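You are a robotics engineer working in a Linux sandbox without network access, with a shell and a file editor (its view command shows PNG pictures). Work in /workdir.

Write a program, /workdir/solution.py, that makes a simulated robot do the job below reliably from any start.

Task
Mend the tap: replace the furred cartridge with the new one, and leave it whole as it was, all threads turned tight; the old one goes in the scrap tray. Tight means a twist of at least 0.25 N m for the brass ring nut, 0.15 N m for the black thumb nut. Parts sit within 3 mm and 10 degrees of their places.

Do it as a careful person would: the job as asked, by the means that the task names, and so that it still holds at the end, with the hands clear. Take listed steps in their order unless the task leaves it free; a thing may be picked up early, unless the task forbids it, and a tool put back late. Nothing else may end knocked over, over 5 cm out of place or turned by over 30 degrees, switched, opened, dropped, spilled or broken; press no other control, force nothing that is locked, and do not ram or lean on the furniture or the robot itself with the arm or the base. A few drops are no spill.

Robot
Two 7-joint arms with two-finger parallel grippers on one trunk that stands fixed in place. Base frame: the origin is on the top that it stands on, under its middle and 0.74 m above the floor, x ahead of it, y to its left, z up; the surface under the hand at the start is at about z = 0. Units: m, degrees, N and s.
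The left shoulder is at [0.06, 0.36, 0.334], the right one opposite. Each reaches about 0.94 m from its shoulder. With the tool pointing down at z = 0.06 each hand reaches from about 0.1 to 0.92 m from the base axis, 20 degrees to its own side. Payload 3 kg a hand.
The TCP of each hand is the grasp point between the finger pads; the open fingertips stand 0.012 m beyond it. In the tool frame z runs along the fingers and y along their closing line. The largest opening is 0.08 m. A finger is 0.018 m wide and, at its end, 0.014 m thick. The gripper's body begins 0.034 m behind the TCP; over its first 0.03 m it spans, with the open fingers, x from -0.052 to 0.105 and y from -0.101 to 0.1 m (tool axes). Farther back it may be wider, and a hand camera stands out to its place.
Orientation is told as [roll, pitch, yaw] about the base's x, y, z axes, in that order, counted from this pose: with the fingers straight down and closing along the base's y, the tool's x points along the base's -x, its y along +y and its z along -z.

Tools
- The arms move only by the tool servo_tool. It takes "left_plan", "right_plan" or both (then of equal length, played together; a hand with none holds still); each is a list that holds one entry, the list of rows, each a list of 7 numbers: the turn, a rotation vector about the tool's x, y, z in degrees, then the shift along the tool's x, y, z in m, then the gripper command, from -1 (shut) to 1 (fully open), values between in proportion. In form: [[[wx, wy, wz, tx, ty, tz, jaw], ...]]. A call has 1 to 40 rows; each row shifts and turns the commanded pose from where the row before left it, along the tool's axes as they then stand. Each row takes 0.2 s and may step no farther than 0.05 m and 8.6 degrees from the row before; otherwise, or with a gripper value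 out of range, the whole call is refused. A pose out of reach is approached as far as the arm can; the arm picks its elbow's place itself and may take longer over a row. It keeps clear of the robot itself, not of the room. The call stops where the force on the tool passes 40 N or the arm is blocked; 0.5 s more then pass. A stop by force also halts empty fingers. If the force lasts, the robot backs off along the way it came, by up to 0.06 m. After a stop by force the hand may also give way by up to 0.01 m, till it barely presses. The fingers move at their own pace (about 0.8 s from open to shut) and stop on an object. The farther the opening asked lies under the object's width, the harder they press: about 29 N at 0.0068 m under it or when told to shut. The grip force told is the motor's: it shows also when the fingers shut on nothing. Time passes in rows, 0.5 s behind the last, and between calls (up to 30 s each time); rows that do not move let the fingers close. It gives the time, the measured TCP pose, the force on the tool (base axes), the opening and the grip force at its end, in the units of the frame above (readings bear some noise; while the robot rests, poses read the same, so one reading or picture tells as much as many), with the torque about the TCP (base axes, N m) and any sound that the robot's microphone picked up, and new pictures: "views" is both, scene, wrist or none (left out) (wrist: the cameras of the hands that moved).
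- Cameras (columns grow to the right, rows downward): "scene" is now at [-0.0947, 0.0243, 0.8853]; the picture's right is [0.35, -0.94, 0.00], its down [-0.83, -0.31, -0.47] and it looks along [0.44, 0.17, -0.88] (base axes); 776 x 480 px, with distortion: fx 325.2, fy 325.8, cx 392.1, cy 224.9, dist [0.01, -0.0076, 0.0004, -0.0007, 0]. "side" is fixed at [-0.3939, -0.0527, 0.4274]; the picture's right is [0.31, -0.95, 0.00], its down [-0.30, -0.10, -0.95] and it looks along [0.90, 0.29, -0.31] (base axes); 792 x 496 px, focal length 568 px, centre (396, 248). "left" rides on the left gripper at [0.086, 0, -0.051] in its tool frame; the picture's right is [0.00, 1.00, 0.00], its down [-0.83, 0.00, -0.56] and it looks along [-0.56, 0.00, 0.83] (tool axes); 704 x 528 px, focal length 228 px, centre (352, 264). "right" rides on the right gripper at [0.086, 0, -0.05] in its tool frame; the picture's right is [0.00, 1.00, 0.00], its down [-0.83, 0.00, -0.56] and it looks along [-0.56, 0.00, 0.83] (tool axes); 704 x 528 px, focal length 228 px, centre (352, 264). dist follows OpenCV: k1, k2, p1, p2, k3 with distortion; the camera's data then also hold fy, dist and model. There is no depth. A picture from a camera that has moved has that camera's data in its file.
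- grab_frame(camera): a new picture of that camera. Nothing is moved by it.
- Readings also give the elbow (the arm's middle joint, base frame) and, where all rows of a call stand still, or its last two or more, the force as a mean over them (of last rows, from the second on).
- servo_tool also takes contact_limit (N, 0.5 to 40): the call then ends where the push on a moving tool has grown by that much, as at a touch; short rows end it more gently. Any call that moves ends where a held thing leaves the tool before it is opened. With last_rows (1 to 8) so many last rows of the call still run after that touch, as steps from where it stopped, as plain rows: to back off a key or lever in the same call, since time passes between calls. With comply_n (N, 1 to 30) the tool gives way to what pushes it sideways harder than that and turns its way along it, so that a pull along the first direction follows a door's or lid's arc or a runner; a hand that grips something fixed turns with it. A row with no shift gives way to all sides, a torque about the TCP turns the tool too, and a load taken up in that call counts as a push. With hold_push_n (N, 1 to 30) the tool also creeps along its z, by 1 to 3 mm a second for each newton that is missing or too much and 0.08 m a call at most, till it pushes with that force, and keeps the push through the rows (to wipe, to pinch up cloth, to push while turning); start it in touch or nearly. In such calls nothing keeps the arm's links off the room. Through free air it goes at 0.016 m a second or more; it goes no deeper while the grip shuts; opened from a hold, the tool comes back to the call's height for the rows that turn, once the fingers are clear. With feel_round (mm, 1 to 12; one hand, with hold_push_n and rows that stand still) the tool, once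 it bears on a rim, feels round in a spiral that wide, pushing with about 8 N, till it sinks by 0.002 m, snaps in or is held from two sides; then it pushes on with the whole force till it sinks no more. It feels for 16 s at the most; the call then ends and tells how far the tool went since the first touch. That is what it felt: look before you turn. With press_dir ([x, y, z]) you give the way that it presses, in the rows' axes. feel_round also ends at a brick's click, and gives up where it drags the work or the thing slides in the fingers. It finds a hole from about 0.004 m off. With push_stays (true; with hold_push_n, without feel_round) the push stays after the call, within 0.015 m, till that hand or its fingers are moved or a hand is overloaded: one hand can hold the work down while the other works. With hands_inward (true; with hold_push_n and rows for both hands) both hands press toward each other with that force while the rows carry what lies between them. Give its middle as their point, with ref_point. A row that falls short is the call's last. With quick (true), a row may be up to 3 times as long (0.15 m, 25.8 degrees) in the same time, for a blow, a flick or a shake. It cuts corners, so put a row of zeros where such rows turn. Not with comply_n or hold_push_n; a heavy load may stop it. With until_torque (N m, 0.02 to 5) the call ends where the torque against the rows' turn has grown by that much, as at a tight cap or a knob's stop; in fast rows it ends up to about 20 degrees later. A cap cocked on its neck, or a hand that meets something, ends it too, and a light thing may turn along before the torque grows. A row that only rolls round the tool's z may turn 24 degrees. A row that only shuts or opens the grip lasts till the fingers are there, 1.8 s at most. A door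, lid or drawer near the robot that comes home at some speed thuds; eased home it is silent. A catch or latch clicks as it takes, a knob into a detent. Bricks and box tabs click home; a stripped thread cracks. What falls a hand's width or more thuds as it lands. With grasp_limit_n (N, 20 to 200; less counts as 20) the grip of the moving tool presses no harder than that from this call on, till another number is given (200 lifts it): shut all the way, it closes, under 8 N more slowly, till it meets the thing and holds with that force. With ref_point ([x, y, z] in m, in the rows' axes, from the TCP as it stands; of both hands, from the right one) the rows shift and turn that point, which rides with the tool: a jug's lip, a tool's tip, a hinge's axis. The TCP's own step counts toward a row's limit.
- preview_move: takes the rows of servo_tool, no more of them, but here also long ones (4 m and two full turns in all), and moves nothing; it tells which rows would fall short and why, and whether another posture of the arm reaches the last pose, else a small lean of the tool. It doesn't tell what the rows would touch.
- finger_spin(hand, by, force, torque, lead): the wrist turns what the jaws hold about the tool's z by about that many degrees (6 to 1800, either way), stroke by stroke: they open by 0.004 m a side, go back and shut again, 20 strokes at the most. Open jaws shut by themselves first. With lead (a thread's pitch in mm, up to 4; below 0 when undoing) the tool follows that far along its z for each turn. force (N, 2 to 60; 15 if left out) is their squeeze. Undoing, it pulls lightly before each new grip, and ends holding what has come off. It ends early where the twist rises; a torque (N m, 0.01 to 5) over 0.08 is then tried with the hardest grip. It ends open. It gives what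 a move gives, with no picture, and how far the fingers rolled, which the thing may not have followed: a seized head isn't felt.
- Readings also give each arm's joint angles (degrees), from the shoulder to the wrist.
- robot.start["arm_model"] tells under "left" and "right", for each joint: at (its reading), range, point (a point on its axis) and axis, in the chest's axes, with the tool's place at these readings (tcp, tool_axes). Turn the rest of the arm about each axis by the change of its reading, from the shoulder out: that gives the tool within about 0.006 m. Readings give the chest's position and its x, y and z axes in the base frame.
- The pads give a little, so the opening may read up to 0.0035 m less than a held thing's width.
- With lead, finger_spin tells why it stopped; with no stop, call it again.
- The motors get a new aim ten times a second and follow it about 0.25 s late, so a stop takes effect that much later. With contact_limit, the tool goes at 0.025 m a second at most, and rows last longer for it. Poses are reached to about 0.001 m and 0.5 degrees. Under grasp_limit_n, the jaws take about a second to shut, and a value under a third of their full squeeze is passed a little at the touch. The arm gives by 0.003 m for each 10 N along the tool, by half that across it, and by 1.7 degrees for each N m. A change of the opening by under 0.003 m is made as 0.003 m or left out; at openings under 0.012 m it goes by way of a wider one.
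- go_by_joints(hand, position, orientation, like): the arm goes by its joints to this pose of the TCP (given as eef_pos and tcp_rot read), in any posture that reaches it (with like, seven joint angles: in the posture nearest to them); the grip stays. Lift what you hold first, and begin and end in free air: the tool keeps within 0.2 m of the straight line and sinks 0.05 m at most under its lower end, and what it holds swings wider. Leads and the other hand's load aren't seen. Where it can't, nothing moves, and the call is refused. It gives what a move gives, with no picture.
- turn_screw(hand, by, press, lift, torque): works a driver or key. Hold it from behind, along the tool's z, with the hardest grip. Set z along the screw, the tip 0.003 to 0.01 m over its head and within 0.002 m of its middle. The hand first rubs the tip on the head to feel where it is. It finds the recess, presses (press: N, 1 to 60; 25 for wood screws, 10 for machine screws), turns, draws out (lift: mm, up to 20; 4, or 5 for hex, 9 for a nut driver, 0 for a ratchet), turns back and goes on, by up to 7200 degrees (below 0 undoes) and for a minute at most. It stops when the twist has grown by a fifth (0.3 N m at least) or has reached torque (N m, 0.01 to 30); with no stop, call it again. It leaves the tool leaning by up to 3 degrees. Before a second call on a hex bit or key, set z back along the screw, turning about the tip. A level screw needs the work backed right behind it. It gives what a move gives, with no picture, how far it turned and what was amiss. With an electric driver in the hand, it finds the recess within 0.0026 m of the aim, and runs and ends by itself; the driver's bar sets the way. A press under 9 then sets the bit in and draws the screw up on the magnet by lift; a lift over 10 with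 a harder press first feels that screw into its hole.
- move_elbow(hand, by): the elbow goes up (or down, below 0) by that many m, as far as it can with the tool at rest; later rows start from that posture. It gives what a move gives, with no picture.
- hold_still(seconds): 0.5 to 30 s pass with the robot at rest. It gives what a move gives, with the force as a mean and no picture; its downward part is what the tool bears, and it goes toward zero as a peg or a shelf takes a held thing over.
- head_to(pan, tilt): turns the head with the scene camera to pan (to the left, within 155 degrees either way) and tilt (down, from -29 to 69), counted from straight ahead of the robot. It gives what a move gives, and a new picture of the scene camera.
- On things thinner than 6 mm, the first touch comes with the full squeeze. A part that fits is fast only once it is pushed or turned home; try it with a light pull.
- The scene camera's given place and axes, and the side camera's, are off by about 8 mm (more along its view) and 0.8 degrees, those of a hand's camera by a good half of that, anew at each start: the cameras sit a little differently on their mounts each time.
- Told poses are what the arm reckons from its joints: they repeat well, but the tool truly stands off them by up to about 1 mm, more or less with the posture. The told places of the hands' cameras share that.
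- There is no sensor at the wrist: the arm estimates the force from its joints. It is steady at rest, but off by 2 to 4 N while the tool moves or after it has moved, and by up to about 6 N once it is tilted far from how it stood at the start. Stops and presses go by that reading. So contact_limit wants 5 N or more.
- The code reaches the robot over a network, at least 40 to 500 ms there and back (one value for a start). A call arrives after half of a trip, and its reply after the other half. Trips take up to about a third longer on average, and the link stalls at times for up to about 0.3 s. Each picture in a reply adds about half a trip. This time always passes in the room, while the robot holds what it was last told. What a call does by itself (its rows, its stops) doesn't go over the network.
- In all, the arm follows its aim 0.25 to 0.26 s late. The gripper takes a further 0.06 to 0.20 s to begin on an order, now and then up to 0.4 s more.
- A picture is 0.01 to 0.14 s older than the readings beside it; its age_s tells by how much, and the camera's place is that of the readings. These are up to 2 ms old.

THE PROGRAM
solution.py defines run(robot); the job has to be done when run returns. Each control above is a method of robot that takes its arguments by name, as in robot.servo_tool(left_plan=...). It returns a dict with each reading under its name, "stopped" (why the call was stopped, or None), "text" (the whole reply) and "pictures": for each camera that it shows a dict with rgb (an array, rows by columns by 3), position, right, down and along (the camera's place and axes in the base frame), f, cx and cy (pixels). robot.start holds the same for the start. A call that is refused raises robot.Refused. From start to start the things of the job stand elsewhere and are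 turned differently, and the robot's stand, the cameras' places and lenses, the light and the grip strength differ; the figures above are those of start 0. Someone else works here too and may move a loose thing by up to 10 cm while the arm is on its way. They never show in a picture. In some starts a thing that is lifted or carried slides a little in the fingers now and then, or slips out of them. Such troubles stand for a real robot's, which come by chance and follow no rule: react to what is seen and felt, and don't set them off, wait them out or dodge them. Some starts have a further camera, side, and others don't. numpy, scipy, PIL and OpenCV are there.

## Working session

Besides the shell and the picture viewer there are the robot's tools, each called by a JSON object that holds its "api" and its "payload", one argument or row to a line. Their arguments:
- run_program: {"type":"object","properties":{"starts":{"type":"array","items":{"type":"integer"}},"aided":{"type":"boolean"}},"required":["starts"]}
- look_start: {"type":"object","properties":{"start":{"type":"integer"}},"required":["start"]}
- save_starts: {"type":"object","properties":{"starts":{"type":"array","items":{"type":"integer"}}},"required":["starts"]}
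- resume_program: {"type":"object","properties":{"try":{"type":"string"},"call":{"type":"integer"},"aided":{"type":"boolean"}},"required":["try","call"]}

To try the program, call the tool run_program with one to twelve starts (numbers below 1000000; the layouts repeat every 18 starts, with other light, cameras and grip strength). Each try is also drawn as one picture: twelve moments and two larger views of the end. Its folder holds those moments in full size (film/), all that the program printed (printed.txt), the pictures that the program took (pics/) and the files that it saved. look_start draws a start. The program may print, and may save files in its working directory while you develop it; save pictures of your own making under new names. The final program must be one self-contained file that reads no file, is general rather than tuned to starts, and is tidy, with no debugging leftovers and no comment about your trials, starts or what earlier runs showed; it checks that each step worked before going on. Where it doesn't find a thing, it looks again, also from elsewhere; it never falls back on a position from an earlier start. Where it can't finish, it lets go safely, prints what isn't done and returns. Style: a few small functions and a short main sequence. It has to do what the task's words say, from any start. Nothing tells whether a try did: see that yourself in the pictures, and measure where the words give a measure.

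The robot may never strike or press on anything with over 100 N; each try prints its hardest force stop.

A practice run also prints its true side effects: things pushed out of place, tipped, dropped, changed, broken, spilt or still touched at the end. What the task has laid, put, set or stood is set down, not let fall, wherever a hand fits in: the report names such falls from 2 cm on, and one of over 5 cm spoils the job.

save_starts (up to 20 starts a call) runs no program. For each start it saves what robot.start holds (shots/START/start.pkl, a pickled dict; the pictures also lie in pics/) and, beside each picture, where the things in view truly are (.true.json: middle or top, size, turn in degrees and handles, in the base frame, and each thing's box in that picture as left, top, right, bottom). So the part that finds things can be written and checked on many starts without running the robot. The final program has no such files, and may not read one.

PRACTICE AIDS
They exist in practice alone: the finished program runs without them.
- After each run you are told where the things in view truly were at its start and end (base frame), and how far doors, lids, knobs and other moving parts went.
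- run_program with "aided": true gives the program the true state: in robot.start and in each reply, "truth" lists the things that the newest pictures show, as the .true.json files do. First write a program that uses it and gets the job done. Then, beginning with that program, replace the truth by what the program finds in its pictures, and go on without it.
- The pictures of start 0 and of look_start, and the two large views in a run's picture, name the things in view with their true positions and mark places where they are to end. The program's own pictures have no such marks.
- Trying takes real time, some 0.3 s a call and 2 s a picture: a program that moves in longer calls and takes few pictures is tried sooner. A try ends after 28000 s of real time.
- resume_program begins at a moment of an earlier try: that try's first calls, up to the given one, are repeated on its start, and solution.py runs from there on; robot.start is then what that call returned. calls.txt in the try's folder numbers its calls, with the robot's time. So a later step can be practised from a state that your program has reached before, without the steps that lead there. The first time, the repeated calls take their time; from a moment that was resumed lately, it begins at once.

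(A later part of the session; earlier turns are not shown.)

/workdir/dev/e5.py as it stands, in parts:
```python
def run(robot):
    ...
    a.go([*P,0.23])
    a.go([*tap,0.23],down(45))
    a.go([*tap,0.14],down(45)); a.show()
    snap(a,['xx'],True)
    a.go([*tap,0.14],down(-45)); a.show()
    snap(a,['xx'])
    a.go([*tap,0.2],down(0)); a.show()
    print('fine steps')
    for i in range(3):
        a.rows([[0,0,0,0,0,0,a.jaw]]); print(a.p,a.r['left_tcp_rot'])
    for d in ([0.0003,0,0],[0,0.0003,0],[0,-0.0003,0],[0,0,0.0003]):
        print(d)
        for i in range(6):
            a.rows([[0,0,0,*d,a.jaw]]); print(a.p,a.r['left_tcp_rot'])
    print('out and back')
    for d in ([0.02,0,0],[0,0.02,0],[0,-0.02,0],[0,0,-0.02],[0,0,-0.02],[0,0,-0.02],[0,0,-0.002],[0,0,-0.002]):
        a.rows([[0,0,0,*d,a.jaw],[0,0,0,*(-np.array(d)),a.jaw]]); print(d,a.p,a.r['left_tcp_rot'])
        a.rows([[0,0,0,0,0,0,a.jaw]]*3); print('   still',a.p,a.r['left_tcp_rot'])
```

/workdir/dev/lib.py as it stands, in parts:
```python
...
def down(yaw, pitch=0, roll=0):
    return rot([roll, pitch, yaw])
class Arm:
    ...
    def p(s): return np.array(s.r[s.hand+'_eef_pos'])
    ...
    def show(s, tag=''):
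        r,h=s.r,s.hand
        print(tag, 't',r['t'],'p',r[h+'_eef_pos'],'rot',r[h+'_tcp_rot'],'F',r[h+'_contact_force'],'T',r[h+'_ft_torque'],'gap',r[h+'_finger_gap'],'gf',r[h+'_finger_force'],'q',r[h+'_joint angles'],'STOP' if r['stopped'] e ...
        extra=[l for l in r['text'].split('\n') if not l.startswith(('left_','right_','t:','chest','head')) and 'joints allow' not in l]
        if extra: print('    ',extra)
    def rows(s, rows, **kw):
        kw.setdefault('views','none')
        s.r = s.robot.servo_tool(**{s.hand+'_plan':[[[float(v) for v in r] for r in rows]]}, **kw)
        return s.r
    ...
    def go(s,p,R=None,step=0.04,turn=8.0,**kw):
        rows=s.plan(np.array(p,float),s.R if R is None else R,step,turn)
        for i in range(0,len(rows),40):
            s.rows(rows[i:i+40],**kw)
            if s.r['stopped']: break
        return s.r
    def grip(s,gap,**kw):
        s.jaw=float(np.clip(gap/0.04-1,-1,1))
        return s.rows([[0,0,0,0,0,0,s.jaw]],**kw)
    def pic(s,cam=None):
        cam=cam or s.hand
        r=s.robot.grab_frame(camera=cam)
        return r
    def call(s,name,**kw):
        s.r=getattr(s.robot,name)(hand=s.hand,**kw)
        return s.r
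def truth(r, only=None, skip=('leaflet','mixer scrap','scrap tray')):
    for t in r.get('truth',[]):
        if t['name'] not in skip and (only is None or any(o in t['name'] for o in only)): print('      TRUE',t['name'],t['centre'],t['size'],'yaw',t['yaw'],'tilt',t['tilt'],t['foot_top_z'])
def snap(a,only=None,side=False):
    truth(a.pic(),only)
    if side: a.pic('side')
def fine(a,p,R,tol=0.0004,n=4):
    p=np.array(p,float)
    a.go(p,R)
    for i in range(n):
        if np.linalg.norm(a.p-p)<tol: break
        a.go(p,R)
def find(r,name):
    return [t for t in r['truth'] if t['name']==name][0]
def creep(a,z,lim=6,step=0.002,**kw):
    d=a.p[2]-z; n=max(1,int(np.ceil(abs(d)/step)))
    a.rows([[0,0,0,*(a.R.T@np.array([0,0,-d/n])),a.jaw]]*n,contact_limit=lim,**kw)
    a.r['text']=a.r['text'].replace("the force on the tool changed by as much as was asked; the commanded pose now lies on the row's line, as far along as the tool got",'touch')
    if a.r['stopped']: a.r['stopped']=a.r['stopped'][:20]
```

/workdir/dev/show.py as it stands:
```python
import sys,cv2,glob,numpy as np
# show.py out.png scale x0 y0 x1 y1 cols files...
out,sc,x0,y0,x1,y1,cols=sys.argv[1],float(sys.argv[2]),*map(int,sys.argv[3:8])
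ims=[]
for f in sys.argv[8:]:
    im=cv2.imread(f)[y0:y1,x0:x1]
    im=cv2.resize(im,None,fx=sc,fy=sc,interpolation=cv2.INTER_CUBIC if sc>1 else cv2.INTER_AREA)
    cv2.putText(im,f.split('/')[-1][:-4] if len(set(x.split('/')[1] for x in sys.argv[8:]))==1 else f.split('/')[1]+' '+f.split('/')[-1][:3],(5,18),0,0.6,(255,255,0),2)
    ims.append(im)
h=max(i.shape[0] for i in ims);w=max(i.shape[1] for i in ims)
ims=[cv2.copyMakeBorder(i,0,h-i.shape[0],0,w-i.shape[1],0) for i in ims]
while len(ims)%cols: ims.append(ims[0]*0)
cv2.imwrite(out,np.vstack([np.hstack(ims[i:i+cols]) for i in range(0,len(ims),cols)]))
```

View /workdir/runs/010_start0/film.png

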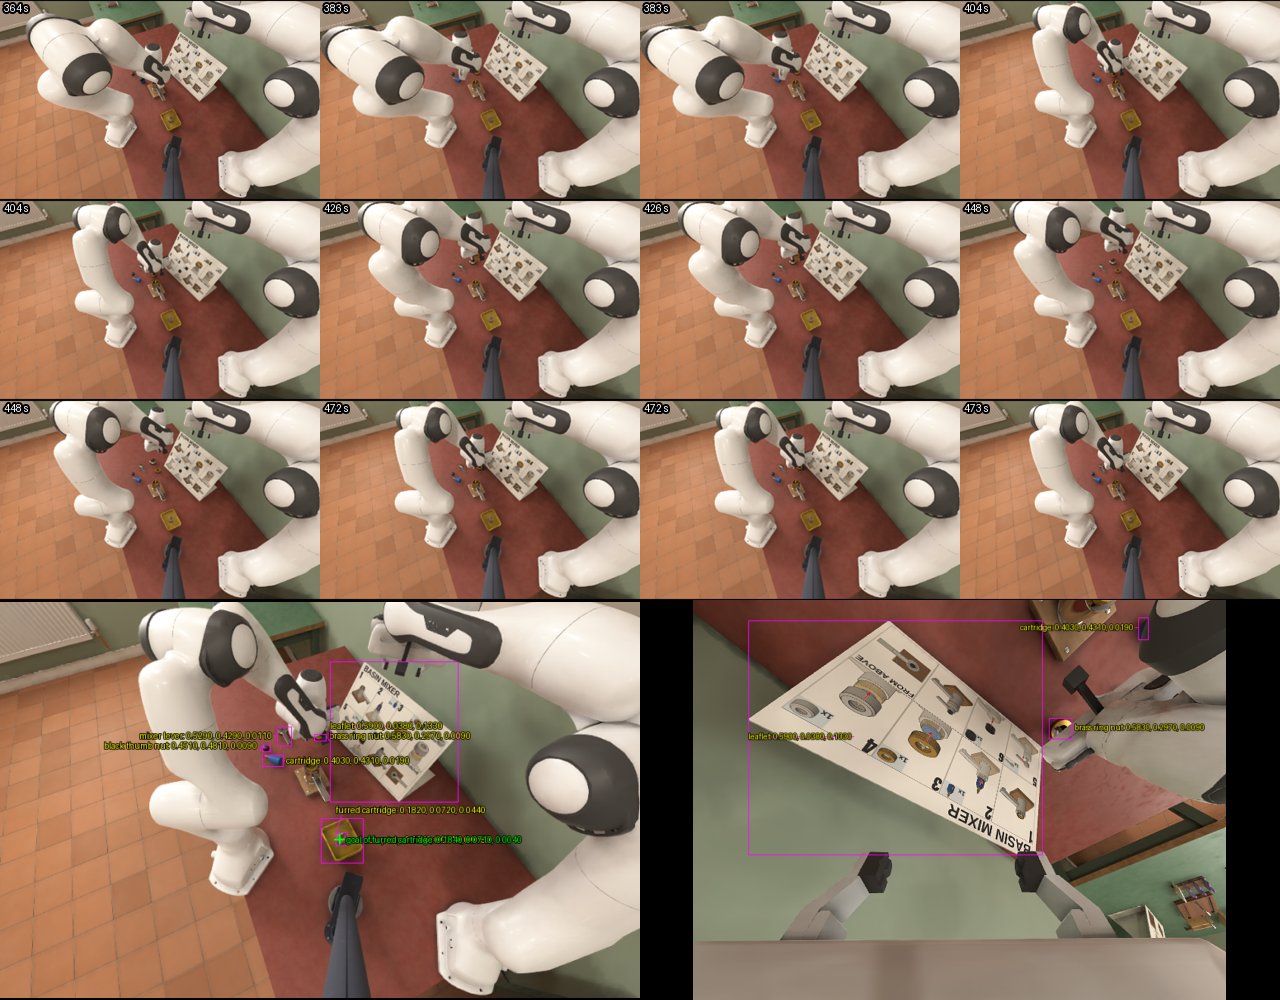

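```bash
cd /workdir; paste <(sed -n 1,150p runs/007_start0/calls.txt) <(sed -n 1,150p runs/008_start0/calls.txt) <(sed -n 1,150p runs/010_start0/calls.txt) | awk 'NR%8==0 || NR>143'; ls runs/010_start0/ runs/010_start0/film
```

```text
8 7.9 s grab_frame	8 7.9 s grab_frame	8 7.9 s grab_frame
16 126.3 s servo_tool	16 126.3 s servo_tool	16 126.3 s servo_tool
24 135.9 s grab_frame	24 135.9 s grab_frame	24 135.9 s grab_frame
32 144.2 s servo_tool	32 144.2 s servo_tool	32 144.2 s servo_tool
40 154.2 s servo_tool	40 154.2 s servo_tool	40 154.2 s servo_tool
48 161.0 s servo_tool	48 161.0 s servo_tool	48 161.0 s servo_tool
56 172.8 s servo_tool	56 172.8 s servo_tool	56 172.8 s servo_tool
64 184.7 s servo_tool	64 184.7 s servo_tool	64 184.7 s servo_tool
72 192.6 s grab_frame	72 192.6 s grab_frame	72 192.6 s grab_frame
80 317.6 s grab_frame	80 317.6 s grab_frame	80 317.6 s grab_frame
88 329.5 s servo_tool	88 329.5 s servo_tool	88 329.5 s servo_tool
96 337.7 s grab_frame	96 337.7 s grab_frame	96 337.7 s grab_frame
104 346.6 s grab_frame	104 346.6 s grab_frame	104 346.6 s grab_frame
112 357.2 s servo_tool	112 357.2 s servo_tool	112 357.2 s servo_tool
120 369.2 s servo_tool	120 369.2 s servo_tool	120 369.2 s servo_tool
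128 377.0 s servo_tool	128 377.0 s servo_tool	128 377.0 s servo_tool
136 384.4 s grab_frame	136 384.4 s grab_frame	136 383.4 s grab_frame
144 398.8 s servo_tool	144 398.8 s servo_tool	144 398.0 s servo_tool
145 399.6 s servo_tool	145 399.6 s servo_tool	145 398.8 s servo_tool
146 400.4 s servo_tool	146 400.4 s servo_tool	146 399.6 s servo_tool
147 401.2 s servo_tool	147 401.2 s servo_tool	147 400.5 s servo_tool
148 402.0 s servo_tool	148 402.0 s servo_tool	148 401.3 s servo_tool
149 403.7 s servo_tool	149 403.7 s servo_tool	149 402.1 s servo_tool
150 405.4 s servo_tool	150 405.6 s servo_tool	150 402.1 s grab_frame
runs/010_start0/:
calls.txt
film
film.png
pics
printed.txt
solution.py

runs/010_start0/film:
00_364s.png
01_383s.png
02_383s.png
03_404s.png
04_404s.png
05_426s.png
06_426s.png
07_448s.png
08_448s.png
09_472s.png
10_472s.png
11_473s.png
```

```bash
cd /workdir; 
cat > dev/e8.py <<'EOF'
def held(a):
    if a.gap<0.004: raise SystemExit('lost')
def fetch(a,name,z,open_):
    tap=np.array([0.375,0.247])
    a.grip(open_)
    P={'ring':[0.5305,0.3],'cover':[0.62,0.371],'lever':[0.55,0.45],'knob':[0.451,0.481]}[name]
    if name!='ring': a.go([*P,0.23])
    a.go([*P,z+0.03]); fine(a,[*P,z],down(45)); a.show()
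    a.grip(0); a.show(name)
    a.go([*P,0.21],step=0.025); held(a)
    a.go([*tap,0.21],step=0.025); held(a)
def run(robot):
    a=Arm(robot,'left'); a.jaw=-1
    tap=np.array([0.375,0.247])
    truth(a.pic())
    fetch(a,'ring',0.018,0.07)
    fine(a,[*tap,0.18],down(45)); a.show(); held(a)
    creep(a,0.12,lim=6); a.show('on')
    snap(a,['ring'])
    a.call('finger_spin',by=120,lead=1.5,force=25,torque=0.4); a.show('spin')
    snap(a,['ring'])
    a.jaw=0.8
    for i in range(7):
        a.go([*tap,0.127])
        a.call('finger_spin',by=360,lead=1.5,force=25,torque=0.4); a.show('spin')
        snap(a,['ring'])
        if a.r['stopped']: break
    a.grip(0.08)
    a.go([*tap,0.23],down(45))
    fetch(a,'cover',0.0265,0.08)
    fine(a,[*tap,0.19],down(45)); a.show(); held(a)
    creep(a,0.12,lim=6); a.show('on')
    snap(a,['cover'])
    creep(a,0.119,lim=20); a.show('press')
    snap(a,['cover'])
    a.grip(0.08); a.show()
    a.go([*tap,0.23],down(45))
    snap(a,['cover'])
    fetch(a,'lever',0.0139,0.06)
    fine(a,[*tap,0.178],down(45)); a.show(); held(a)
    snap(a,['lever'])
    creep(a,0.138,lim=6); a.show('on')
    snap(a,['lever'])
EOF
cat dev/lib.py dev/e8.py > solution.py
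```

```text
(no output)
```

{"api": "resume_program", "payload": {
  "try": "007_start0",
  "call": 149,
  "aided": true
}}

```text
start 0: the program ran to its end; ended at 578 s after 59 calls; force stops 0; side effects: mixer lever is still touched; picture: runs/011_start0/film.png
truly, at the start (base frame, m): cartridge middle [0.409, 0.372, 0.04], turned 160.0 degrees; mixer lever middle [0.353, 0.226, 0.139], turned -135.0 degrees; chrome cover middle [0.375, 0.247, 0.112], turned -135.0 degrees; black thumb nut middle [0.375, 0.247, 0.158], turned -135.0 degrees; mixer scrap top [0.184, 0.071, 0.004], turned -135.0 degrees; leaflet middle [0.581, 0.045, 0.133], turned -122.0 degrees
truly, at the end (base frame, m): cartridge middle [0.374, 0.248, 0.118], turned -135.0 degrees; mixer lever middle [0.356, 0.224, 0.153], turned -129.0 degrees; chrome cover middle [0.375, 0.247, 0.112], turned -135.0 degrees; black thumb nut middle [0.451, 0.481, 0.009], turned 39.0 degrees; furred cartridge middle [0.182, 0.072, 0.044], turned -135.0 degrees; mixer scrap top [0.184, 0.071, 0.004], turned -135.0 degrees; leaflet middle [0.581, 0.045, 0.133], turned -122.0 degrees; scrap tray middle [0.184, 0.071, 0.015], turned -135.0 degrees
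TRUE brass ring nut [0.375, 0.247, 0.111] [0.048, 0.048, 0.017] yaw 47.0 tilt 0 [0.102, 0.119]
 t 537.0 p [0.6198, 0.3712, 0.0267] rot [0.1, -0.1, 45.0] F [0.5, -1.1, -1.0] T [0.16, 0.2, 0.09] gap 0.08 gf 0.0 q [-14.1, 34.2, 11.5, 122.6, -15.9, 24.6, 55.1]  
cover t 538.7 p [0.6199, 0.3712, 0.0267] rot [0.1, -0.1, 45.1] F [0.5, -1.4, -0.6] T [0.22, 0.21, 0.06] gap 0.0549 gf 28.9 q [-14.1, 34.2, 11.5, 122.6, -15.9, 24.6, 55.1]  
 t 548.7 p [0.3755, 0.2473, 0.1899] rot [0.1, -0.1, 45.1] F [-1.1, 0.4, 0.4] T [0.04, -0.1, 0.07] gap 0.0549 gf 29.1 q [-3.9, -25.1, 27.5, 166.0, 18.4, 38.1, 51.8]  
on t 556.1 p [0.3752, 0.2472, 0.1261] rot [0.1, -0.1, 45.1] F [-0.2, -0.5, 1.3] T [0.16, 0.16, 0.08] gap 0.0549 gf 29.8 q [-7.4, -11.0, 31.2, 167.6, 14.5, 22.5, 54.9] STOP stopped in row 34 (l
     ['stopped in row 34 (left hand): touch']
      TRUE chrome cover [0.375, 0.247, 0.114] [0.055, 0.055, 0.028] yaw -135.0 tilt 0 [0.099, 0.128]
press t 557.9 p [0.3747, 0.2473, 0.125] rot [0.1, -0.2, 45.1] F [-1.1, -0.8, 0.4] T [0.2, 0.03, 0.12] gap 0.0549 gf 28.9 q [-7.5, -10.7, 31.3, 167.7, 14.4, 22.1, 55.1] STOP stopped in row 4 (le
     ['heard: snap', 'stopped in row 4 (left hand): touch']
      TRUE chrome cover [0.375, 0.247, 0.112] [0.055, 0.055, 0.028] yaw -135.0 tilt 0 [0.098, 0.126]
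 t 559.2 p [0.3748, 0.2473, 0.1249] rot [0.3, 0.3, 45.1] F [-1.2, -0.1, -0.6] T [0.1, -0.04, 0.11] gap 0.0798 gf 0.0 q [-7.4, -10.6, 31.0, 167.5, 14.6, 22.7, 54.7]  
      TRUE chrome cover [0.375, 0.247, 0.112] [0.055, 0.055, 0.028] yaw -135.0 tilt 0 [0.098, 0.126]
 t 567.7 p [0.5498, 0.4503, 0.0138] rot [-0.3, 0.3, 45.0] F [-0.6, 1.4, -1.1] T [-0.05, 0.06, 0.01] gap 0.0598 gf 0.1 q [-18.1, 29.7, 6.0, 134.8, -9.3, 15.9, 41.1]  
lever t 569.2 p [0.5497, 0.4504, 0.0138] rot [-0.4, 0.3, 45.0] F [-0.3, 1.4, -1.1] T [-0.07, 0.06, 0.0] gap 0.0374 gf 29.2 q [-18.2, 29.7, 6.1, 134.8, -9.3, 15.9, 41.1]  
 t 575.0 p [0.3752, 0.247, 0.1779] rot [0.1, 0.1, 45.0] F [1.1, -0.5, -2.2] T [0.13, 0.13, 0.19] gap 0.0373 gf 28.3 q [-4.5, -22.8, 28.5, 166.5, 18.7, 35.3, 51.6]  
      TRUE mixer lever [0.356, 0.224, 0.171] [0.099, 0.038, 0.021] yaw -129.0 tilt 6 [0.155, 0.187]
on t 578.0 p [0.375, 0.2473, 0.1601] rot [0.1, 0.1, 45.0] F [-0.2, -0.3, -2.7] T [0.11, 0.08, 0.12] gap 0.0373 gf 28.4 q [-5.2, -19.1, 29.4, 167.0, 18.2, 31.1, 52.2] STOP stopped in row 11 (l
     ['stopped in row 11 (left hand): touch']
      TRUE mixer lever [0.356, 0.224, 0.153] [0.099, 0.038, 0.021] yaw -129.0 tilt 6 [0.138, 0.169]
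```

```bash
cd /workdir; d=$(ls -d runs/* | tail -1); grep -v furred $d/printed.txt | sed 's/ q \[[^]]*\]//' | cut -c1-260 | head -32; tail -3 $d/calls.txt
```

```text
      TRUE cartridge [0.374, 0.248, 0.118] [0.035, 0.038, 0.079] yaw -135.0 tilt 1 [0.078, 0.157]
      TRUE mixer lever [0.529, 0.429, 0.011] [0.099, 0.038, 0.021] yaw -134.0 tilt 0 [0.0, 0.021]
      TRUE brass ring nut [0.53, 0.301, 0.009] [0.048, 0.048, 0.017] yaw 45.0 tilt 0 [0.0, 0.017]
      TRUE chrome cover [0.62, 0.371, 0.014] [0.055, 0.055, 0.028] yaw -134.0 tilt 0 [0.0, 0.028]
      TRUE black thumb nut [0.451, 0.481, 0.009] [0.025, 0.025, 0.017] yaw 39.0 tilt 0 [0.0, 0.017]
 t 406.6 p [0.5302, 0.3001, 0.0179] rot [0.2, 0.2, 45.1] F [0.2, -2.2, 1.3] T [0.19, 0.12, 0.1] gap 0.0699 gf 0.0  
ring t 408.3 p [0.5301, 0.3002, 0.018] rot [0.2, 0.2, 45.1] F [0.3, -1.6, 1.3] T [0.16, 0.12, 0.07] gap 0.048 gf 28.5  
 t 416.5 p [0.3754, 0.2469, 0.1797] rot [-0.1, -0.2, 45.2] F [1.1, -0.2, -0.7] T [0.05, 0.19, 0.19] gap 0.048 gf 29.0  
on t 423.0 p [0.3748, 0.2474, 0.1248] rot [-0.1, -0.2, 45.2] F [-0.7, -0.4, -1.1] T [0.2, 0.07, 0.06] gap 0.048 gf 29.0 STOP stopped in row 29 (l
     ['stopped in row 29 (left hand): touch']
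      TRUE brass ring nut [0.375, 0.247, 0.115] [0.048, 0.048, 0.017] yaw 45.0 tilt 0 [0.106, 0.123]
spin t 430.6 p [0.3753, 0.2472, 0.1233] rot [0.0, 0.0, -74.6] F [-0.3, -0.8, -0.3] T [0.11, -0.08, 0.15] gap 0.0731 gf 0.0  
     ['fingers rolled: 120.0', 'strokes: 2']
      TRUE brass ring nut [0.375, 0.247, 0.114] [0.048, 0.048, 0.017] yaw -75.0 tilt 0 [0.106, 0.123]
spin t 462.7 p [0.3749, 0.2471, 0.1254] rot [0.4, -0.2, -74.9] F [0.1, 0.0, -0.5] T [0.11, -0.06, 0.09] gap 0.0731 gf 0.1  
     ['fingers rolled: 360.0', 'strokes: 4']
      TRUE brass ring nut [0.375, 0.247, 0.113] [0.048, 0.048, 0.017] yaw -75.0 tilt 0 [0.104, 0.121]
spin t 494.9 p [0.3748, 0.247, 0.1259] rot [1.0, -0.3, -75.4] F [-1.1, -0.5, 0.8] T [0.2, -0.08, 0.07] gap 0.0731 gf 0.1  
     ['fingers rolled: 360.0', 'strokes: 4']
      TRUE brass ring nut [0.375, 0.247, 0.111] [0.048, 0.048, 0.017] yaw -76.0 tilt 0 [0.103, 0.12]
spin t 524.0 p [0.3745, 0.2471, 0.1263] rot [0.9, 0.2, -87.4] F [-0.7, -0.6, -0.4] T [0.08, -0.11, 0.06] gap 0.0731 gf 0.1 STOP the twist at the wrist rose to the torque asked for
     ['fingers rolled: 227.0', 'strokes: 4', 'stopped: the twist at the wrist rose to the torque asked for']
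      TRUE brass ring nut [0.375, 0.247, 0.111] [0.048, 0.048, 0.017] yaw 47.0 tilt 0 [0.102, 0.119]
 t 537.0 p [0.6198, 0.3712, 0.0267] rot [0.1, -0.1, 45.0] F [0.5, -1.1, -1.0] T [0.16, 0.2, 0.09] gap 0.08 gf 0.0  
cover t 538.7 p [0.6199, 0.3712, 0.0267] rot [0.1, -0.1, 45.1] F [0.5, -1.4, -0.6] T [0.22, 0.21, 0.06] gap 0.0549 gf 28.9  
 t 548.7 p [0.3755, 0.2473, 0.1899] rot [0.1, -0.1, 45.1] F [-1.1, 0.4, 0.4] T [0.04, -0.1, 0.07] gap 0.0549 gf 29.1  
on t 556.1 p [0.3752, 0.2472, 0.1261] rot [0.1, -0.1, 45.1] F [-0.2, -0.5, 1.3] T [0.16, 0.16, 0.08] gap 0.0549 gf 29.8 STOP stopped in row 34 (l
     ['stopped in row 34 (left hand): touch']
      TRUE chrome cover [0.375, 0.247, 0.114] [0.055, 0.055, 0.028] yaw -135.0 tilt 0 [0.099, 0.128]
press t 557.9 p [0.3747, 0.2473, 0.125] rot [0.1, -0.2, 45.1] F [-1.1, -0.8, 0.4] T [0.2, 0.03, 0.12] gap 0.0549 gf 28.9 STOP stopped in row 4 (le
     ['heard: snap', 'stopped in row 4 (left hand): touch']
      TRUE chrome cover [0.375, 0.247, 0.112] [0.055, 0.055, 0.028] yaw -135.0 tilt 0 [0.098, 0.126]
206 575.1 s grab_frame
207 578.0 s servo_tool
208 578.1 s grab_frame
```

```bash
cd /workdir; ls -la --time-style=full-iso runs/011_start0/pics/*.png | awk '{print $7,$9}' | cut -c1-8,19-; python3 dev/show.py pics/a.png 1.5 202 100 502 460 4 runs/004_start0/pics/045_left.png $(ls runs/011_start0/pics/*left.png | tail -3)
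```

```text
00:00:00 runs/011_start0/pics/178_left.png
00:00:00 runs/011_start0/pics/191_left.png
00:00:00 runs/011_start0/pics/194_left.png
00:00:00 runs/011_start0/pics/198_left.png
00:00:00 runs/011_start0/pics/202_left.png
00:00:00 runs/011_start0/pics/206_left.png
00:00:00 runs/011_start0/pics/225_left.png
00:00:00 runs/011_start0/pics/227_left.png
00:00:00 runs/011_start0/pics/230_left.png
00:00:00 runs/011_start0/pics/239_left.png
00:00:00 runs/011_start0/pics/241_left.png
```

View /workdir/pics/a.png

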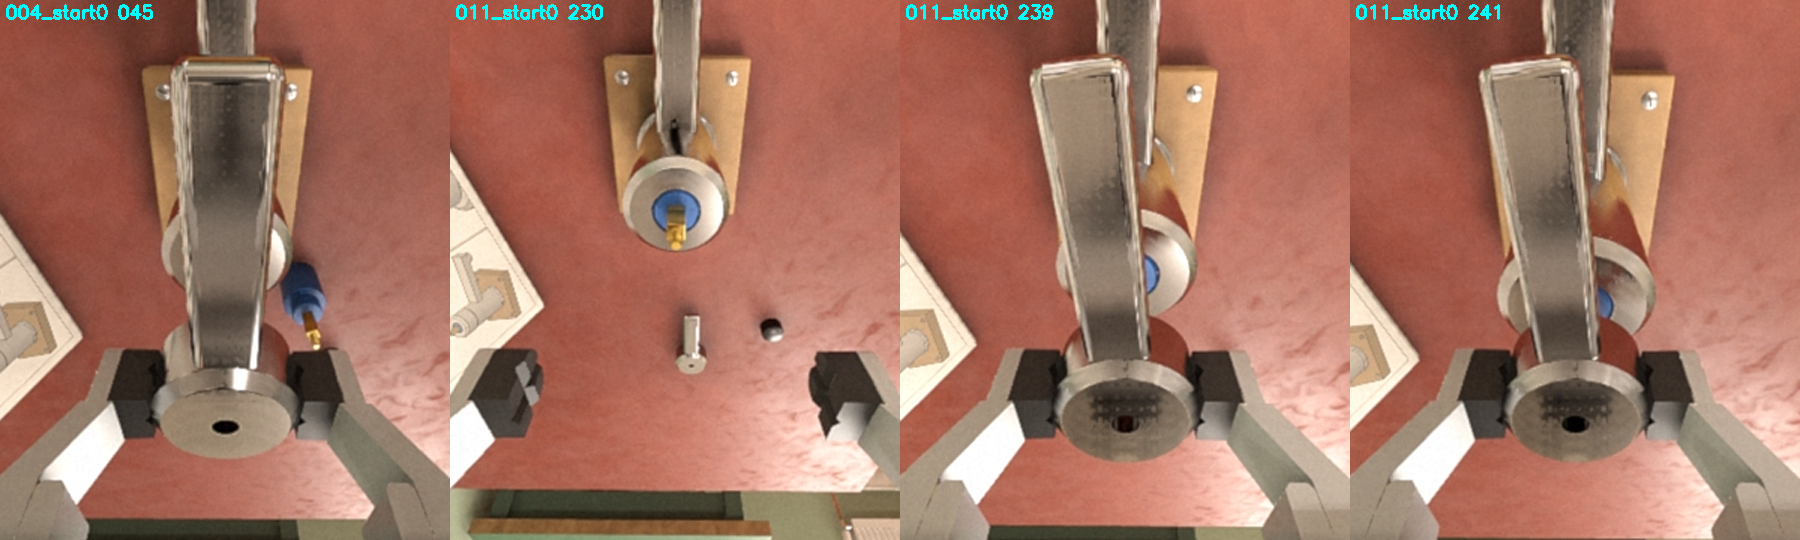

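```bash
cd /workdir; 
cat > dev/e10.py <<'EOF'
def held(a):
    if a.gap<0.004: raise SystemExit('lost')
def brief(a,tag,name):
    t=find(a.pic(),name)
    print(tag,'wall %.0f'%(time.time()-T0),'t',a.r['t'],'p',np.round((a.p-[*TAP,0])*1000,1),'yaw',a.yaw,'F',a.F,'Tz',a.r[a.hand+'_ft_torque'][2],'gap',a.gap,'|',np.round((np.array(t['centre'])-[*TAP,0])*1000),t['yaw'],t['tilt'],(a.r['stopped'] or '')[:70],[l for l in a.r['text'].split('\n') if l.startswith(('heard','fingers','felt'))])
def run(robot):
    global T0,TAP
    T0=time.time()
    t=find(robot.start,'black thumb nut'); tap=TAP=np.array(t['centre'][:2]); yaw=t['yaw']+180
    a=Arm(robot,'left' if tap[1]>0 else 'right')
    R=down(yaw)
    a.go([*tap,0.26],R); a.grip(0.04)
    a.go([*tap,0.19],R); fine(a,[*tap,0.1645],R)
    a.grip(0)
    a.call('finger_spin',by=-1800,lead=-1.0,force=20,torque=0.6); brief(a,'off','black thumb nut')
    held(a); a.jaw=-1
    a.go([*tap,0.185],step=0.01); a.go([*tap,0.185],R)
    for d in ([0,0],[0.001,0],[0,0.0015],[-0.002,0],[0,-0.003],[0.004,0]):
        fine(a,[*(tap+d),0.18],R); held(a)
        creep(a,0.16,lim=6); brief(a,'try %s'%d,'black thumb nut')
        a.go([*(tap+d),0.18],R,step=0.01)
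    P=np.array([0.45,0.48]) if tap[1]>0 else np.array([0.36,-0.36])
    a.go([*P,0.2],R); held(a); a.go([*P,0.03],R); held(a); creep(a,0.005); a.grip(0.06); a.go([*P,0.2],R); a.go([*tap,0.2],R)
    fine(a,[*tap,0.143],R); a.grip(0)
    a.go([*tap,0.18],R,step=0.01); held(a)
    for d,dy,dp in (([0,0],0,0),([0.001,0],0,0),([0,0.0015],0,0),([-0.002,0],0,0),([0,0],3,0),([0,0],-6,0),([0,0],10,0),([0,0],0,3),([0,0],0,-6),([0,-0.003],0,0),([0,0],0,0)):
        Q=down(yaw+dy)@Rot.from_euler('y',dp,degrees=True).as_matrix()
        fine(a,[*(tap+d),0.176],Q); held(a)
        n=18
        a.rows([[0,0,0,*(a.R.T@np.array([0,0,-0.002])),a.jaw]]*n,contact_limit=6); brief(a,'lever %s %s %s'%(d,dy,dp),'mixer lever')
        if a.p[2]>0.146:
            a.rows([[0,0,0,0,0,0,a.jaw]]*4,hold_push_n=8,feel_round=3); brief(a,'   feel','mixer lever'); print(a.r['text'].split('\n')[-1])
        a.go([*(tap+d),0.176],Q,step=0.01)
    fine(a,[*tap,0.176],R); creep(a,0.138); brief(a,'lever on','mixer lever')
    a.grip(0.06); a.go([*tap,0.2],R); a.go([*P,0.2],R)
    t=find(a.pic(),'black thumb nut'); P=np.array(t['centre'][:2])
    fine(a,[*P,0.015],R); a.grip(0); a.go([*P,0.2],R,step=0.025); held(a); a.go([*tap,0.2],R,step=0.025); held(a)
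    fine(a,[*tap,0.18],R); creep(a,0.16); brief(a,'knob on','black thumb nut')
    a.call('finger_spin',by=1800,lead=1.0,force=20,torque=0.25); brief(a,'tight','black thumb nut')
    a.grip(0); brief(a,'regrip','black thumb nut')
    for k in range(8):
        a.rows([[0,0,2,0,0,0,-1]]+[[0,0,0,0,0,0,-1]]*3); brief(a,'more','black thumb nut')
    for k in range(14):
        a.rows([[0,0,-2,0,0,0,-1]]+[[0,0,0,0,0,0,-1]]*3); brief(a,'less','black thumb nut')
    for tq in (0.4,0.6,1.0):
        a.call('finger_spin',by=200,lead=1.0,force=20,torque=tq); brief(a,'tight %s'%tq,'black thumb nut')
    a.grip(0.06); a.go([*tap,0.2])
EOF
cat dev/lib.py dev/e10.py > solution.py
```

```text
(no output)
```

{"api": "run_program", "payload": {
  "starts": [1,3,5,6],
  "aided": true
}}

```text
start 1: the program crashed; ended at 140 s after 63 calls; force stops 19, the hardest at 62 N; side effects: mixer knob is still touched; picture: runs/012_start1/film.png
truly, at the start (base frame, m): cartridge middle [0.425, 0.401, 0.04], turned 69.0 degrees; mixer lever middle [0.353, 0.226, 0.139], turned -135.0 degrees; chrome cover middle [0.375, 0.247, 0.112], turned -135.0 degrees; black thumb nut middle [0.375, 0.247, 0.158], turned -135.0 degrees; mixer scrap top [0.184, 0.071, 0.004], turned -135.0 degrees; leaflet middle [0.588, 0.072, 0.133], turned -152.0 degrees
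truly, at the end (base frame, m): cartridge middle [0.425, 0.401, 0.04], turned 69.0 degrees; mixer lever middle [0.353, 0.226, 0.139], turned -135.0 degrees; chrome cover middle [0.375, 0.247, 0.112], turned -135.0 degrees; black thumb nut middle [0.375, 0.247, 0.161], turned 51.0 degrees; mixer scrap top [0.184, 0.071, 0.004], turned -135.0 degrees; leaflet middle [0.588, 0.072, 0.133], turned -152.0 degrees; scrap tray middle [0.184, 0.071, 0.015], turned -135.0 degrees
off wall 157 t 83.2 p [ -1.    0.9 167.6] yaw 126.0 F [-0.4  0.7 -1.4] Tz 0.07 gap 0.0366 | [  0.   0. 161.] 125.0 0  ['fingers rolled: -980.0']
try [0, 0] wall 188 t 95.0 p [ -0.6   1.  171.4] yaw 45.1 F [-2.1  6.4 -0.4] Tz 0.1 gap 0.0228 | [  0.   0. 161.] 44.0 0 stopped in row 6 (le []
try [0.001, 0] wall 210 t 103.2 p [ -0.6   1.1 171.4] yaw 45.0 F [-1.4  2.1 -1. ] Tz 0.05 gap 0.0228 | [  0.   0. 161.] 44.0 0 stopped in row 3 (le []
try [0, 0.0015] wall 232 t 111.5 p [ -0.7   1.  171.4] yaw 45.0 F [-1.6  2.2 -1.2] Tz 0.08 gap 0.0228 | [  0.   0. 161.] 44.0 0 stopped in row 3 (le []
try [-0.002, 0] wall 252 t 119.5 p [ -0.7   1.  171.4] yaw 45.0 F [-0.7  1.9 -0.9] Tz 0.18 gap 0.0228 | [  0.   0. 161.] 44.0 0 stopped in row 3 (le []
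try [0, -0.003] wall 273 t 127.5 p [ -0.7   0.9 171.4] yaw 45.2 F [-0.9  1.8 -1.3] Tz 0.01 gap 0.0228 | [  0.   0. 161.] 44.0 0 stopped in row 3 (le []
try [0.004, 0] wall 296 t 135.6 p [ -0.7   0.9 171.5] yaw 45.0 F [-1.   0.7 -2. ] Tz 0.07 gap 0.0228 | [  0.   0. 161.] 44.0 0 stopped in row 3 (le []
Traceback (most recent call last):
  File "solution.py", line 98, in run
    a.go([*P,0.2],R); held(a); a.go([*P,0.03],R); held(a); creep(a,0.005); a.grip(0.06); a.go([*P,0.2],R); a.go([*tap,0.2],R)
                                                           ~~~~~^^^^^^^^^
  File "solution.py", line 73, in creep
    a.rows([[0,0,0,*(a.R.T@np.array([0,0,-d/n])),a.jaw]]*n,contact_limit=lim,**kw)
    ~~~~~~^^^^^^^^^^^^^^^^^^^^^^^^^^^^^^^^^^^^^^^^^^^^^^^^^^^^^^^^^^^^^^^^^^^^^^^^
  File "solution.py", line 30, in rows
    s.r = s.robot.servo_tool(**{s.hand+'_plan':[[[float(v) for v in r] for r in rows]]}, **kw)
          ~~~~~~~~~~~~~~~~~~^^^^^^^^^^^^^^^^^^^^^^^^^^^^^^^^^^^^^^^^^^^^^^^^^^^^^^^^^^^^^^^^^^
Refused: the rows must be a list of 1 to 40 entries

start 3: the program crashed; ended at 128 s after 64 calls; force stops 21, the hardest at 60 N; side effects: mixer knob is still touched; picture: runs/012_start3/film.png
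truly, at the start (base frame, m): cartridge middle [0.423, -0.129, 0.04], turned -19.0 degrees; mixer lever middle [0.34, -0.212, 0.139], turned -45.0 degrees; chrome cover middle [0.318, -0.191, 0.112], turned -45.0 degrees; black thumb nut middle [0.318, -0.191, 0.158], turned -45.0 degrees; mixer scrap top [0.495, -0.382, 0.004], turned -45.0 degrees; leaflet middle [0.632, -0.051, 0.133], turned -52.0 degrees; scrap tray middle [0.495, -0.382, 0.015], turned -45.0 degrees
truly, at the end (base frame, m): cartridge middle [0.423, -0.129, 0.04], turned -19.0 degrees; mixer lever middle [0.34, -0.212, 0.139], turned -45.0 degrees; chrome cover middle [0.318, -0.191, 0.112], turned -45.0 degrees; black thumb nut middle [0.318, -0.191, 0.16], turned -56.0 degrees; mixer scrap top [0.495, -0.382, 0.004], turned -45.0 degrees; scrap tray middle [0.495, -0.382, 0.015], turned -45.0 degrees; leaflet middle [0.632, -0.051, 0.133], turned -52.0 degrees
off wall 137 t 77.3 p [  0.6   0.8 167.1] yaw -94.4 F [-2.1 -0.1  0.3] Tz -0.04 gap 0.0377 | [  0.   0. 161.] 86.0 0  ['fingers rolled: -850.0']
try [0, 0] wall 170 t 88.6 p [  0.5   0.6 172.1] yaw 134.8 F [-0.7 -0.9  0.8] Tz -0.17 gap 0.023 | [  0.   0. 160.] -45.0 0 stopped in row 3 (ri []
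try [0.001, 0] wall 189 t 95.3 p [  0.5   0.6 172.1] yaw 134.9 F [-0.4  0.1  0.6] Tz -0.17 gap 0.023 | [  0.   0. 160.] -45.0 0 stopped in row 3 (ri []
try [0, 0.0015] wall 208 t 102.1 p [  0.5   0.6 172.1] yaw 134.9 F [-0.5 -0.2  0. ] Tz -0.08 gap 0.023 | [  0.   0. 160.] -45.0 0 stopped in row 3 (ri []
try [-0.002, 0] wall 227 t 108.6 p [  0.5   0.6 172.1] yaw 134.8 F [-0.2  0.   0.4] Tz -0.1 gap 0.023 | [  0.   0. 160.] -45.0 0 stopped in row 3 (ri []
try [0, -0.003] wall 244 t 115.1 p [  0.5   0.5 172.1] yaw 135.2 F [-1.2  0.9 -0.4] Tz -0.02 gap 0.023 | [  0.   0. 160.] -45.0 0 stopped in row 3 (ri []
try [0.004, 0] wall 262 t 122.1 p [  0.6   0.6 172.1] yaw 135.1 F [-1.   0.1  0.9] Tz -0.05 gap 0.023 | [  0.   0. 160.] -45.0 0 stopped in row 3 (ri []
Traceback (most recent call last):
  File "solution.py", line 98, in run
    a.go([*P,0.2],R); held(a); a.go([*P,0.03],R); held(a); creep(a,0.005); a.grip(0.06); a.go([*P,0.2],R); a.go([*tap,0.2],R)
                                                           ~~~~~^^^^^^^^^
  File "solution.py", line 73, in creep
    a.rows([[0,0,0,*(a.R.T@np.array([0,0,-d/n])),a.jaw]]*n,contact_limit=lim,**kw)
    ~~~~~~^^^^^^^^^^^^^^^^^^^^^^^^^^^^^^^^^^^^^^^^^^^^^^^^^^^^^^^^^^^^^^^^^^^^^^^^
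  File "solution.py", line 30, in rows
    s.r = s.robot.servo_tool(**{s.hand+'_plan':[[[float(v) for v in r] for r in rows]]}, **kw)
          ~~~~~~~~~~~~~~~~~~^^^^^^^^^^^^^^^^^^^^^^^^^^^^^^^^^^^^^^^^^^^^^^^^^^^^^^^^^^^^^^^^^^
Refused: the rows must be a list of 1 to 40 entries

start 5: the program crashed; ended at 93 s after 18 calls; force stops 0; side effects: mixer knob is still touched; picture: runs/012_start5/film.png
truly, at the start (base frame, m): cartridge middle [0.202, 0.253, 0.04], turned -47.0 degrees; mixer lever middle [0.353, 0.226, 0.139], turned -135.0 degrees; chrome cover middle [0.375, 0.247, 0.112], turned -135.0 degrees; black thumb nut middle [0.375, 0.247, 0.158], turned -135.0 degrees; mixer scrap top [0.184, 0.071, 0.004], turned -135.0 degrees; leaflet middle [0.637, 0.13, 0.133], turned -148.0 degrees
truly, at the end (base frame, m): cartridge middle [0.202, 0.253, 0.04], turned -47.0 degrees; mixer lever middle [0.353, 0.226, 0.139], turned -135.0 degrees; chrome cover middle [0.375, 0.247, 0.112], turned -135.0 degrees; black thumb nut middle [0.375, 0.247, 0.161], turned 118.0 degrees; mixer scrap top [0.184, 0.071, 0.004], turned -135.0 degrees; leaflet middle [0.637, 0.13, 0.133], turned -148.0 degrees; scrap tray middle [0.184, 0.071, 0.015], turned -135.0 degrees
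off wall 178 t 84.0 p [-1.000e-01 -5.000e-01  1.673e+02] yaw 125.7 F [-2.2 -1.1 -0.2] Tz -0.04 gap 0.0367 | [  0.   0. 161.] 120.0 0  ['fingers rolled: -980.0']
lost

start 6: the program crashed; ended at 134 s after 60 calls; force stops 21, the hardest at 67 N; side effects: mixer knob is still touched; picture: runs/012_start6/film.png
truly, at the start (base frame, m): cartridge middle [0.166, -0.071, 0.04], turned 124.0 degrees; mixer lever middle [0.34, -0.212, 0.139], turned -45.0 degrees; chrome cover middle [0.318, -0.191, 0.112], turned -45.0 degrees; black thumb nut middle [0.318, -0.191, 0.158], turned -45.0 degrees; mixer scrap top [0.495, -0.382, 0.004], turned -45.0 degrees; leaflet middle [0.582, -0.022, 0.133], turned -26.0 degrees; scrap tray middle [0.495, -0.382, 0.015], turned -45.0 degrees
truly, at the end (base frame, m): cartridge middle [0.166, -0.071, 0.04], turned 124.0 degrees; mixer lever middle [0.34, -0.212, 0.139], turned -45.0 degrees; chrome cover middle [0.318, -0.191, 0.112], turned -45.0 degrees; black thumb nut middle [0.318, -0.191, 0.16], turned -58.0 degrees; mixer scrap top [0.495, -0.382, 0.004], turned -45.0 degrees; scrap tray middle [0.495, -0.382, 0.015], turned -45.0 degrees; leaflet middle [0.582, -0.022, 0.133], turned -26.0 degrees
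off wall 152 t 73.9 p [-1.00e-01 -8.00e-01  1.67e+02] yaw -94.5 F [ 1.2 -0.8 -0.8] Tz -0.02 gap 0.0365 | [  0.   0. 161.] 82.0 0  ['fingers rolled: -850.0']
try [0, 0] wall 187 t 87.2 p [ -1.    1.1 171.8] yaw 135.3 F [-3.5  2.8 -0.7] Tz 0.1 gap 0.0228 | [  0.   0. 160.] -48.0 0 stopped in row 5 (ri []
try [0.001, 0] wall 208 t 95.4 p [ -1.    1.1 171.8] yaw 135.2 F [ 0.7 -0.1 -0.4] Tz -0.04 gap 0.0228 | [  0.   0. 160.] -47.0 0 stopped in row 3 (ri []
try [0, 0.0015] wall 228 t 103.7 p [ -1.    1.2 171.8] yaw 135.1 F [ 2.3  0.3 -1.3] Tz 0.05 gap 0.0228 | [  0.   0. 160.] -47.0 0 stopped in row 3 (ri []
try [-0.002, 0] wall 248 t 111.9 p [ -1.    1.2 171.8] yaw 135.2 F [ 0.1  0.1 -1. ] Tz 0.12 gap 0.0228 | [  0.   0. 160.] -47.0 0 stopped in row 3 (ri []
try [0, -0.003] wall 267 t 119.7 p [ -1.1   1.2 171.8] yaw 135.3 F [-1.4 -1.2 -1.4] Tz 0.14 gap 0.0228 | [  0.   0. 160.] -47.0 0 stopped in row 2 (ri []
try [0.004, 0] wall 289 t 127.8 p [ -0.9   1.1 171.8] yaw 135.2 F [-0.6 -1.3 -0.6] Tz 0.04 gap 0.0228 | [  0.   0. 160.] -47.0 0 stopped in row 2 (ri []
Traceback (most recent call last):
  File "solution.py", line 98, in run
    a.go([*P,0.2],R); held(a); a.go([*P,0.03],R); held(a); creep(a,0.005); a.grip(0.06); a.go([*P,0.2],R); a.go([*tap,0.2],R)
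                                                           ~~~~~^^^^^^^^^
  File "solution.py", line 73, in creep
    a.rows([[0,0,0,*(a.R.T@np.array([0,0,-d/n])),a.jaw]]*n,contact_limit=lim,**kw)
    ~~~~~~^^^^^^^^^^^^^^^^^^^^^^^^^^^^^^^^^^^^^^^^^^^^^^^^^^^^^^^^^^^^^^^^^^^^^^^^
  File "solution.py", line 30, in rows
    s.r = s.robot.servo_tool(**{s.hand+'_plan':[[[float(v) for v in r] for r in rows]]}, **kw)
          ~~~~~~~~~~~~~~~~~~^^^^^^^^^^^^^^^^^^^^^^^^^^^^^^^^^^^^^^^^^^^^^^^^^^^^^^^^^^^^^^^^^^
Refused: the rows must be a list of 1 to 40 entries
```

```bash
cd /workdir; for d in $(ls -d runs/* | tail -4 | head -1); do echo $d; cut -c1-250 $d/printed.txt | sed 's/stopped in row//; s/the force on the tool changed by as much as/touch/' ; done
```

```text
runs/012_start1
off wall 157 t 83.2 p [ -1.    0.9 167.6] yaw 126.0 F [-0.4  0.7 -1.4] Tz 0.07 gap 0.0366 | [  0.   0. 161.] 125.0 0  ['fingers rolled: -980.0']
try [0, 0] wall 188 t 95.0 p [ -0.6   1.  171.4] yaw 45.1 F [-2.1  6.4 -0.4] Tz 0.1 gap 0.0228 | [  0.   0. 161.] 44.0 0  6 (le []
try [0.001, 0] wall 210 t 103.2 p [ -0.6   1.1 171.4] yaw 45.0 F [-1.4  2.1 -1. ] Tz 0.05 gap 0.0228 | [  0.   0. 161.] 44.0 0  3 (le []
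try [0, 0.0015] wall 232 t 111.5 p [ -0.7   1.  171.4] yaw 45.0 F [-1.6  2.2 -1.2] Tz 0.08 gap 0.0228 | [  0.   0. 161.] 44.0 0  3 (le []
try [-0.002, 0] wall 252 t 119.5 p [ -0.7   1.  171.4] yaw 45.0 F [-0.7  1.9 -0.9] Tz 0.18 gap 0.0228 | [  0.   0. 161.] 44.0 0  3 (le []
try [0, -0.003] wall 273 t 127.5 p [ -0.7   0.9 171.4] yaw 45.2 F [-0.9  1.8 -1.3] Tz 0.01 gap 0.0228 | [  0.   0. 161.] 44.0 0  3 (le []
try [0.004, 0] wall 296 t 135.6 p [ -0.7   0.9 171.5] yaw 45.0 F [-1.   0.7 -2. ] Tz 0.07 gap 0.0228 | [  0.   0. 161.] 44.0 0  3 (le []
Traceback (most recent call last):
  File "solution.py", line 98, in run
    a.go([*P,0.2],R); held(a); a.go([*P,0.03],R); held(a); creep(a,0.005); a.grip(0.06); a.go([*P,0.2],R); a.go([*tap,0.2],R)
                                                           ~~~~~^^^^^^^^^
  File "solution.py", line 73, in creep
    a.rows([[0,0,0,*(a.R.T@np.array([0,0,-d/n])),a.jaw]]*n,contact_limit=lim,**kw)
    ~~~~~~^^^^^^^^^^^^^^^^^^^^^^^^^^^^^^^^^^^^^^^^^^^^^^^^^^^^^^^^^^^^^^^^^^^^^^^^
  File "solution.py", line 30, in rows
    s.r = s.robot.servo_tool(**{s.hand+'_plan':[[[float(v) for v in r] for r in rows]]}, **kw)
          ~~~~~~~~~~~~~~~~~~^^^^^^^^^^^^^^^^^^^^^^^^^^^^^^^^^^^^^^^^^^^^^^^^^^^^^^^^^^^^^^^^^^
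Refused: the rows must be a list of 1 to 40 entries
```

```bash
cd /workdir; 
python3 - <<'EOF'
s=open('dev/e10.py').read()
s=s.replace("""    a.call('finger_spin',by=-1800,lead=-1.0,force=20,torque=0.6); brief(a,'off','black thumb nut')
""","""    for i in range(3):
        a.call('finger_spin',by=-1800,lead=-1.0,force=20,torque=0.6); brief(a,'off','black thumb nut')
        if a.r['stopped']: break
    assert 'come off' in a.r['stopped']
""")
s=s.replace("""    a.call('finger_spin',by=1800,lead=1.0,force=20,torque=0.25); brief(a,'tight','black thumb nut')
""","""    for i in range(3):
        a.call('finger_spin',by=1800,lead=1.0,force=20,torque=0.25); brief(a,'tight','black thumb nut')
        if a.r['stopped']: break
""")
s=s.replace("if a.gap<0.004: raise SystemExit('lost')","if a.gap<0.004 or 'left the tool' in (a.r['stopped'] or ''):\n        a.show(); truth(a.pic()); a.pic('side'); raise Lost")
s=s.replace("def run(robot):","class Lost(Exception): pass\ndef run(robot):\n    try: go(robot)\n    except Lost: print('lost')\ndef go(robot):")
s=s.replace("[:70]","[:40]")
open('dev/e10.py','w').write(s)
EOF
cat dev/lib.py dev/e10.py > solution.py
```

```text
(no output)
```

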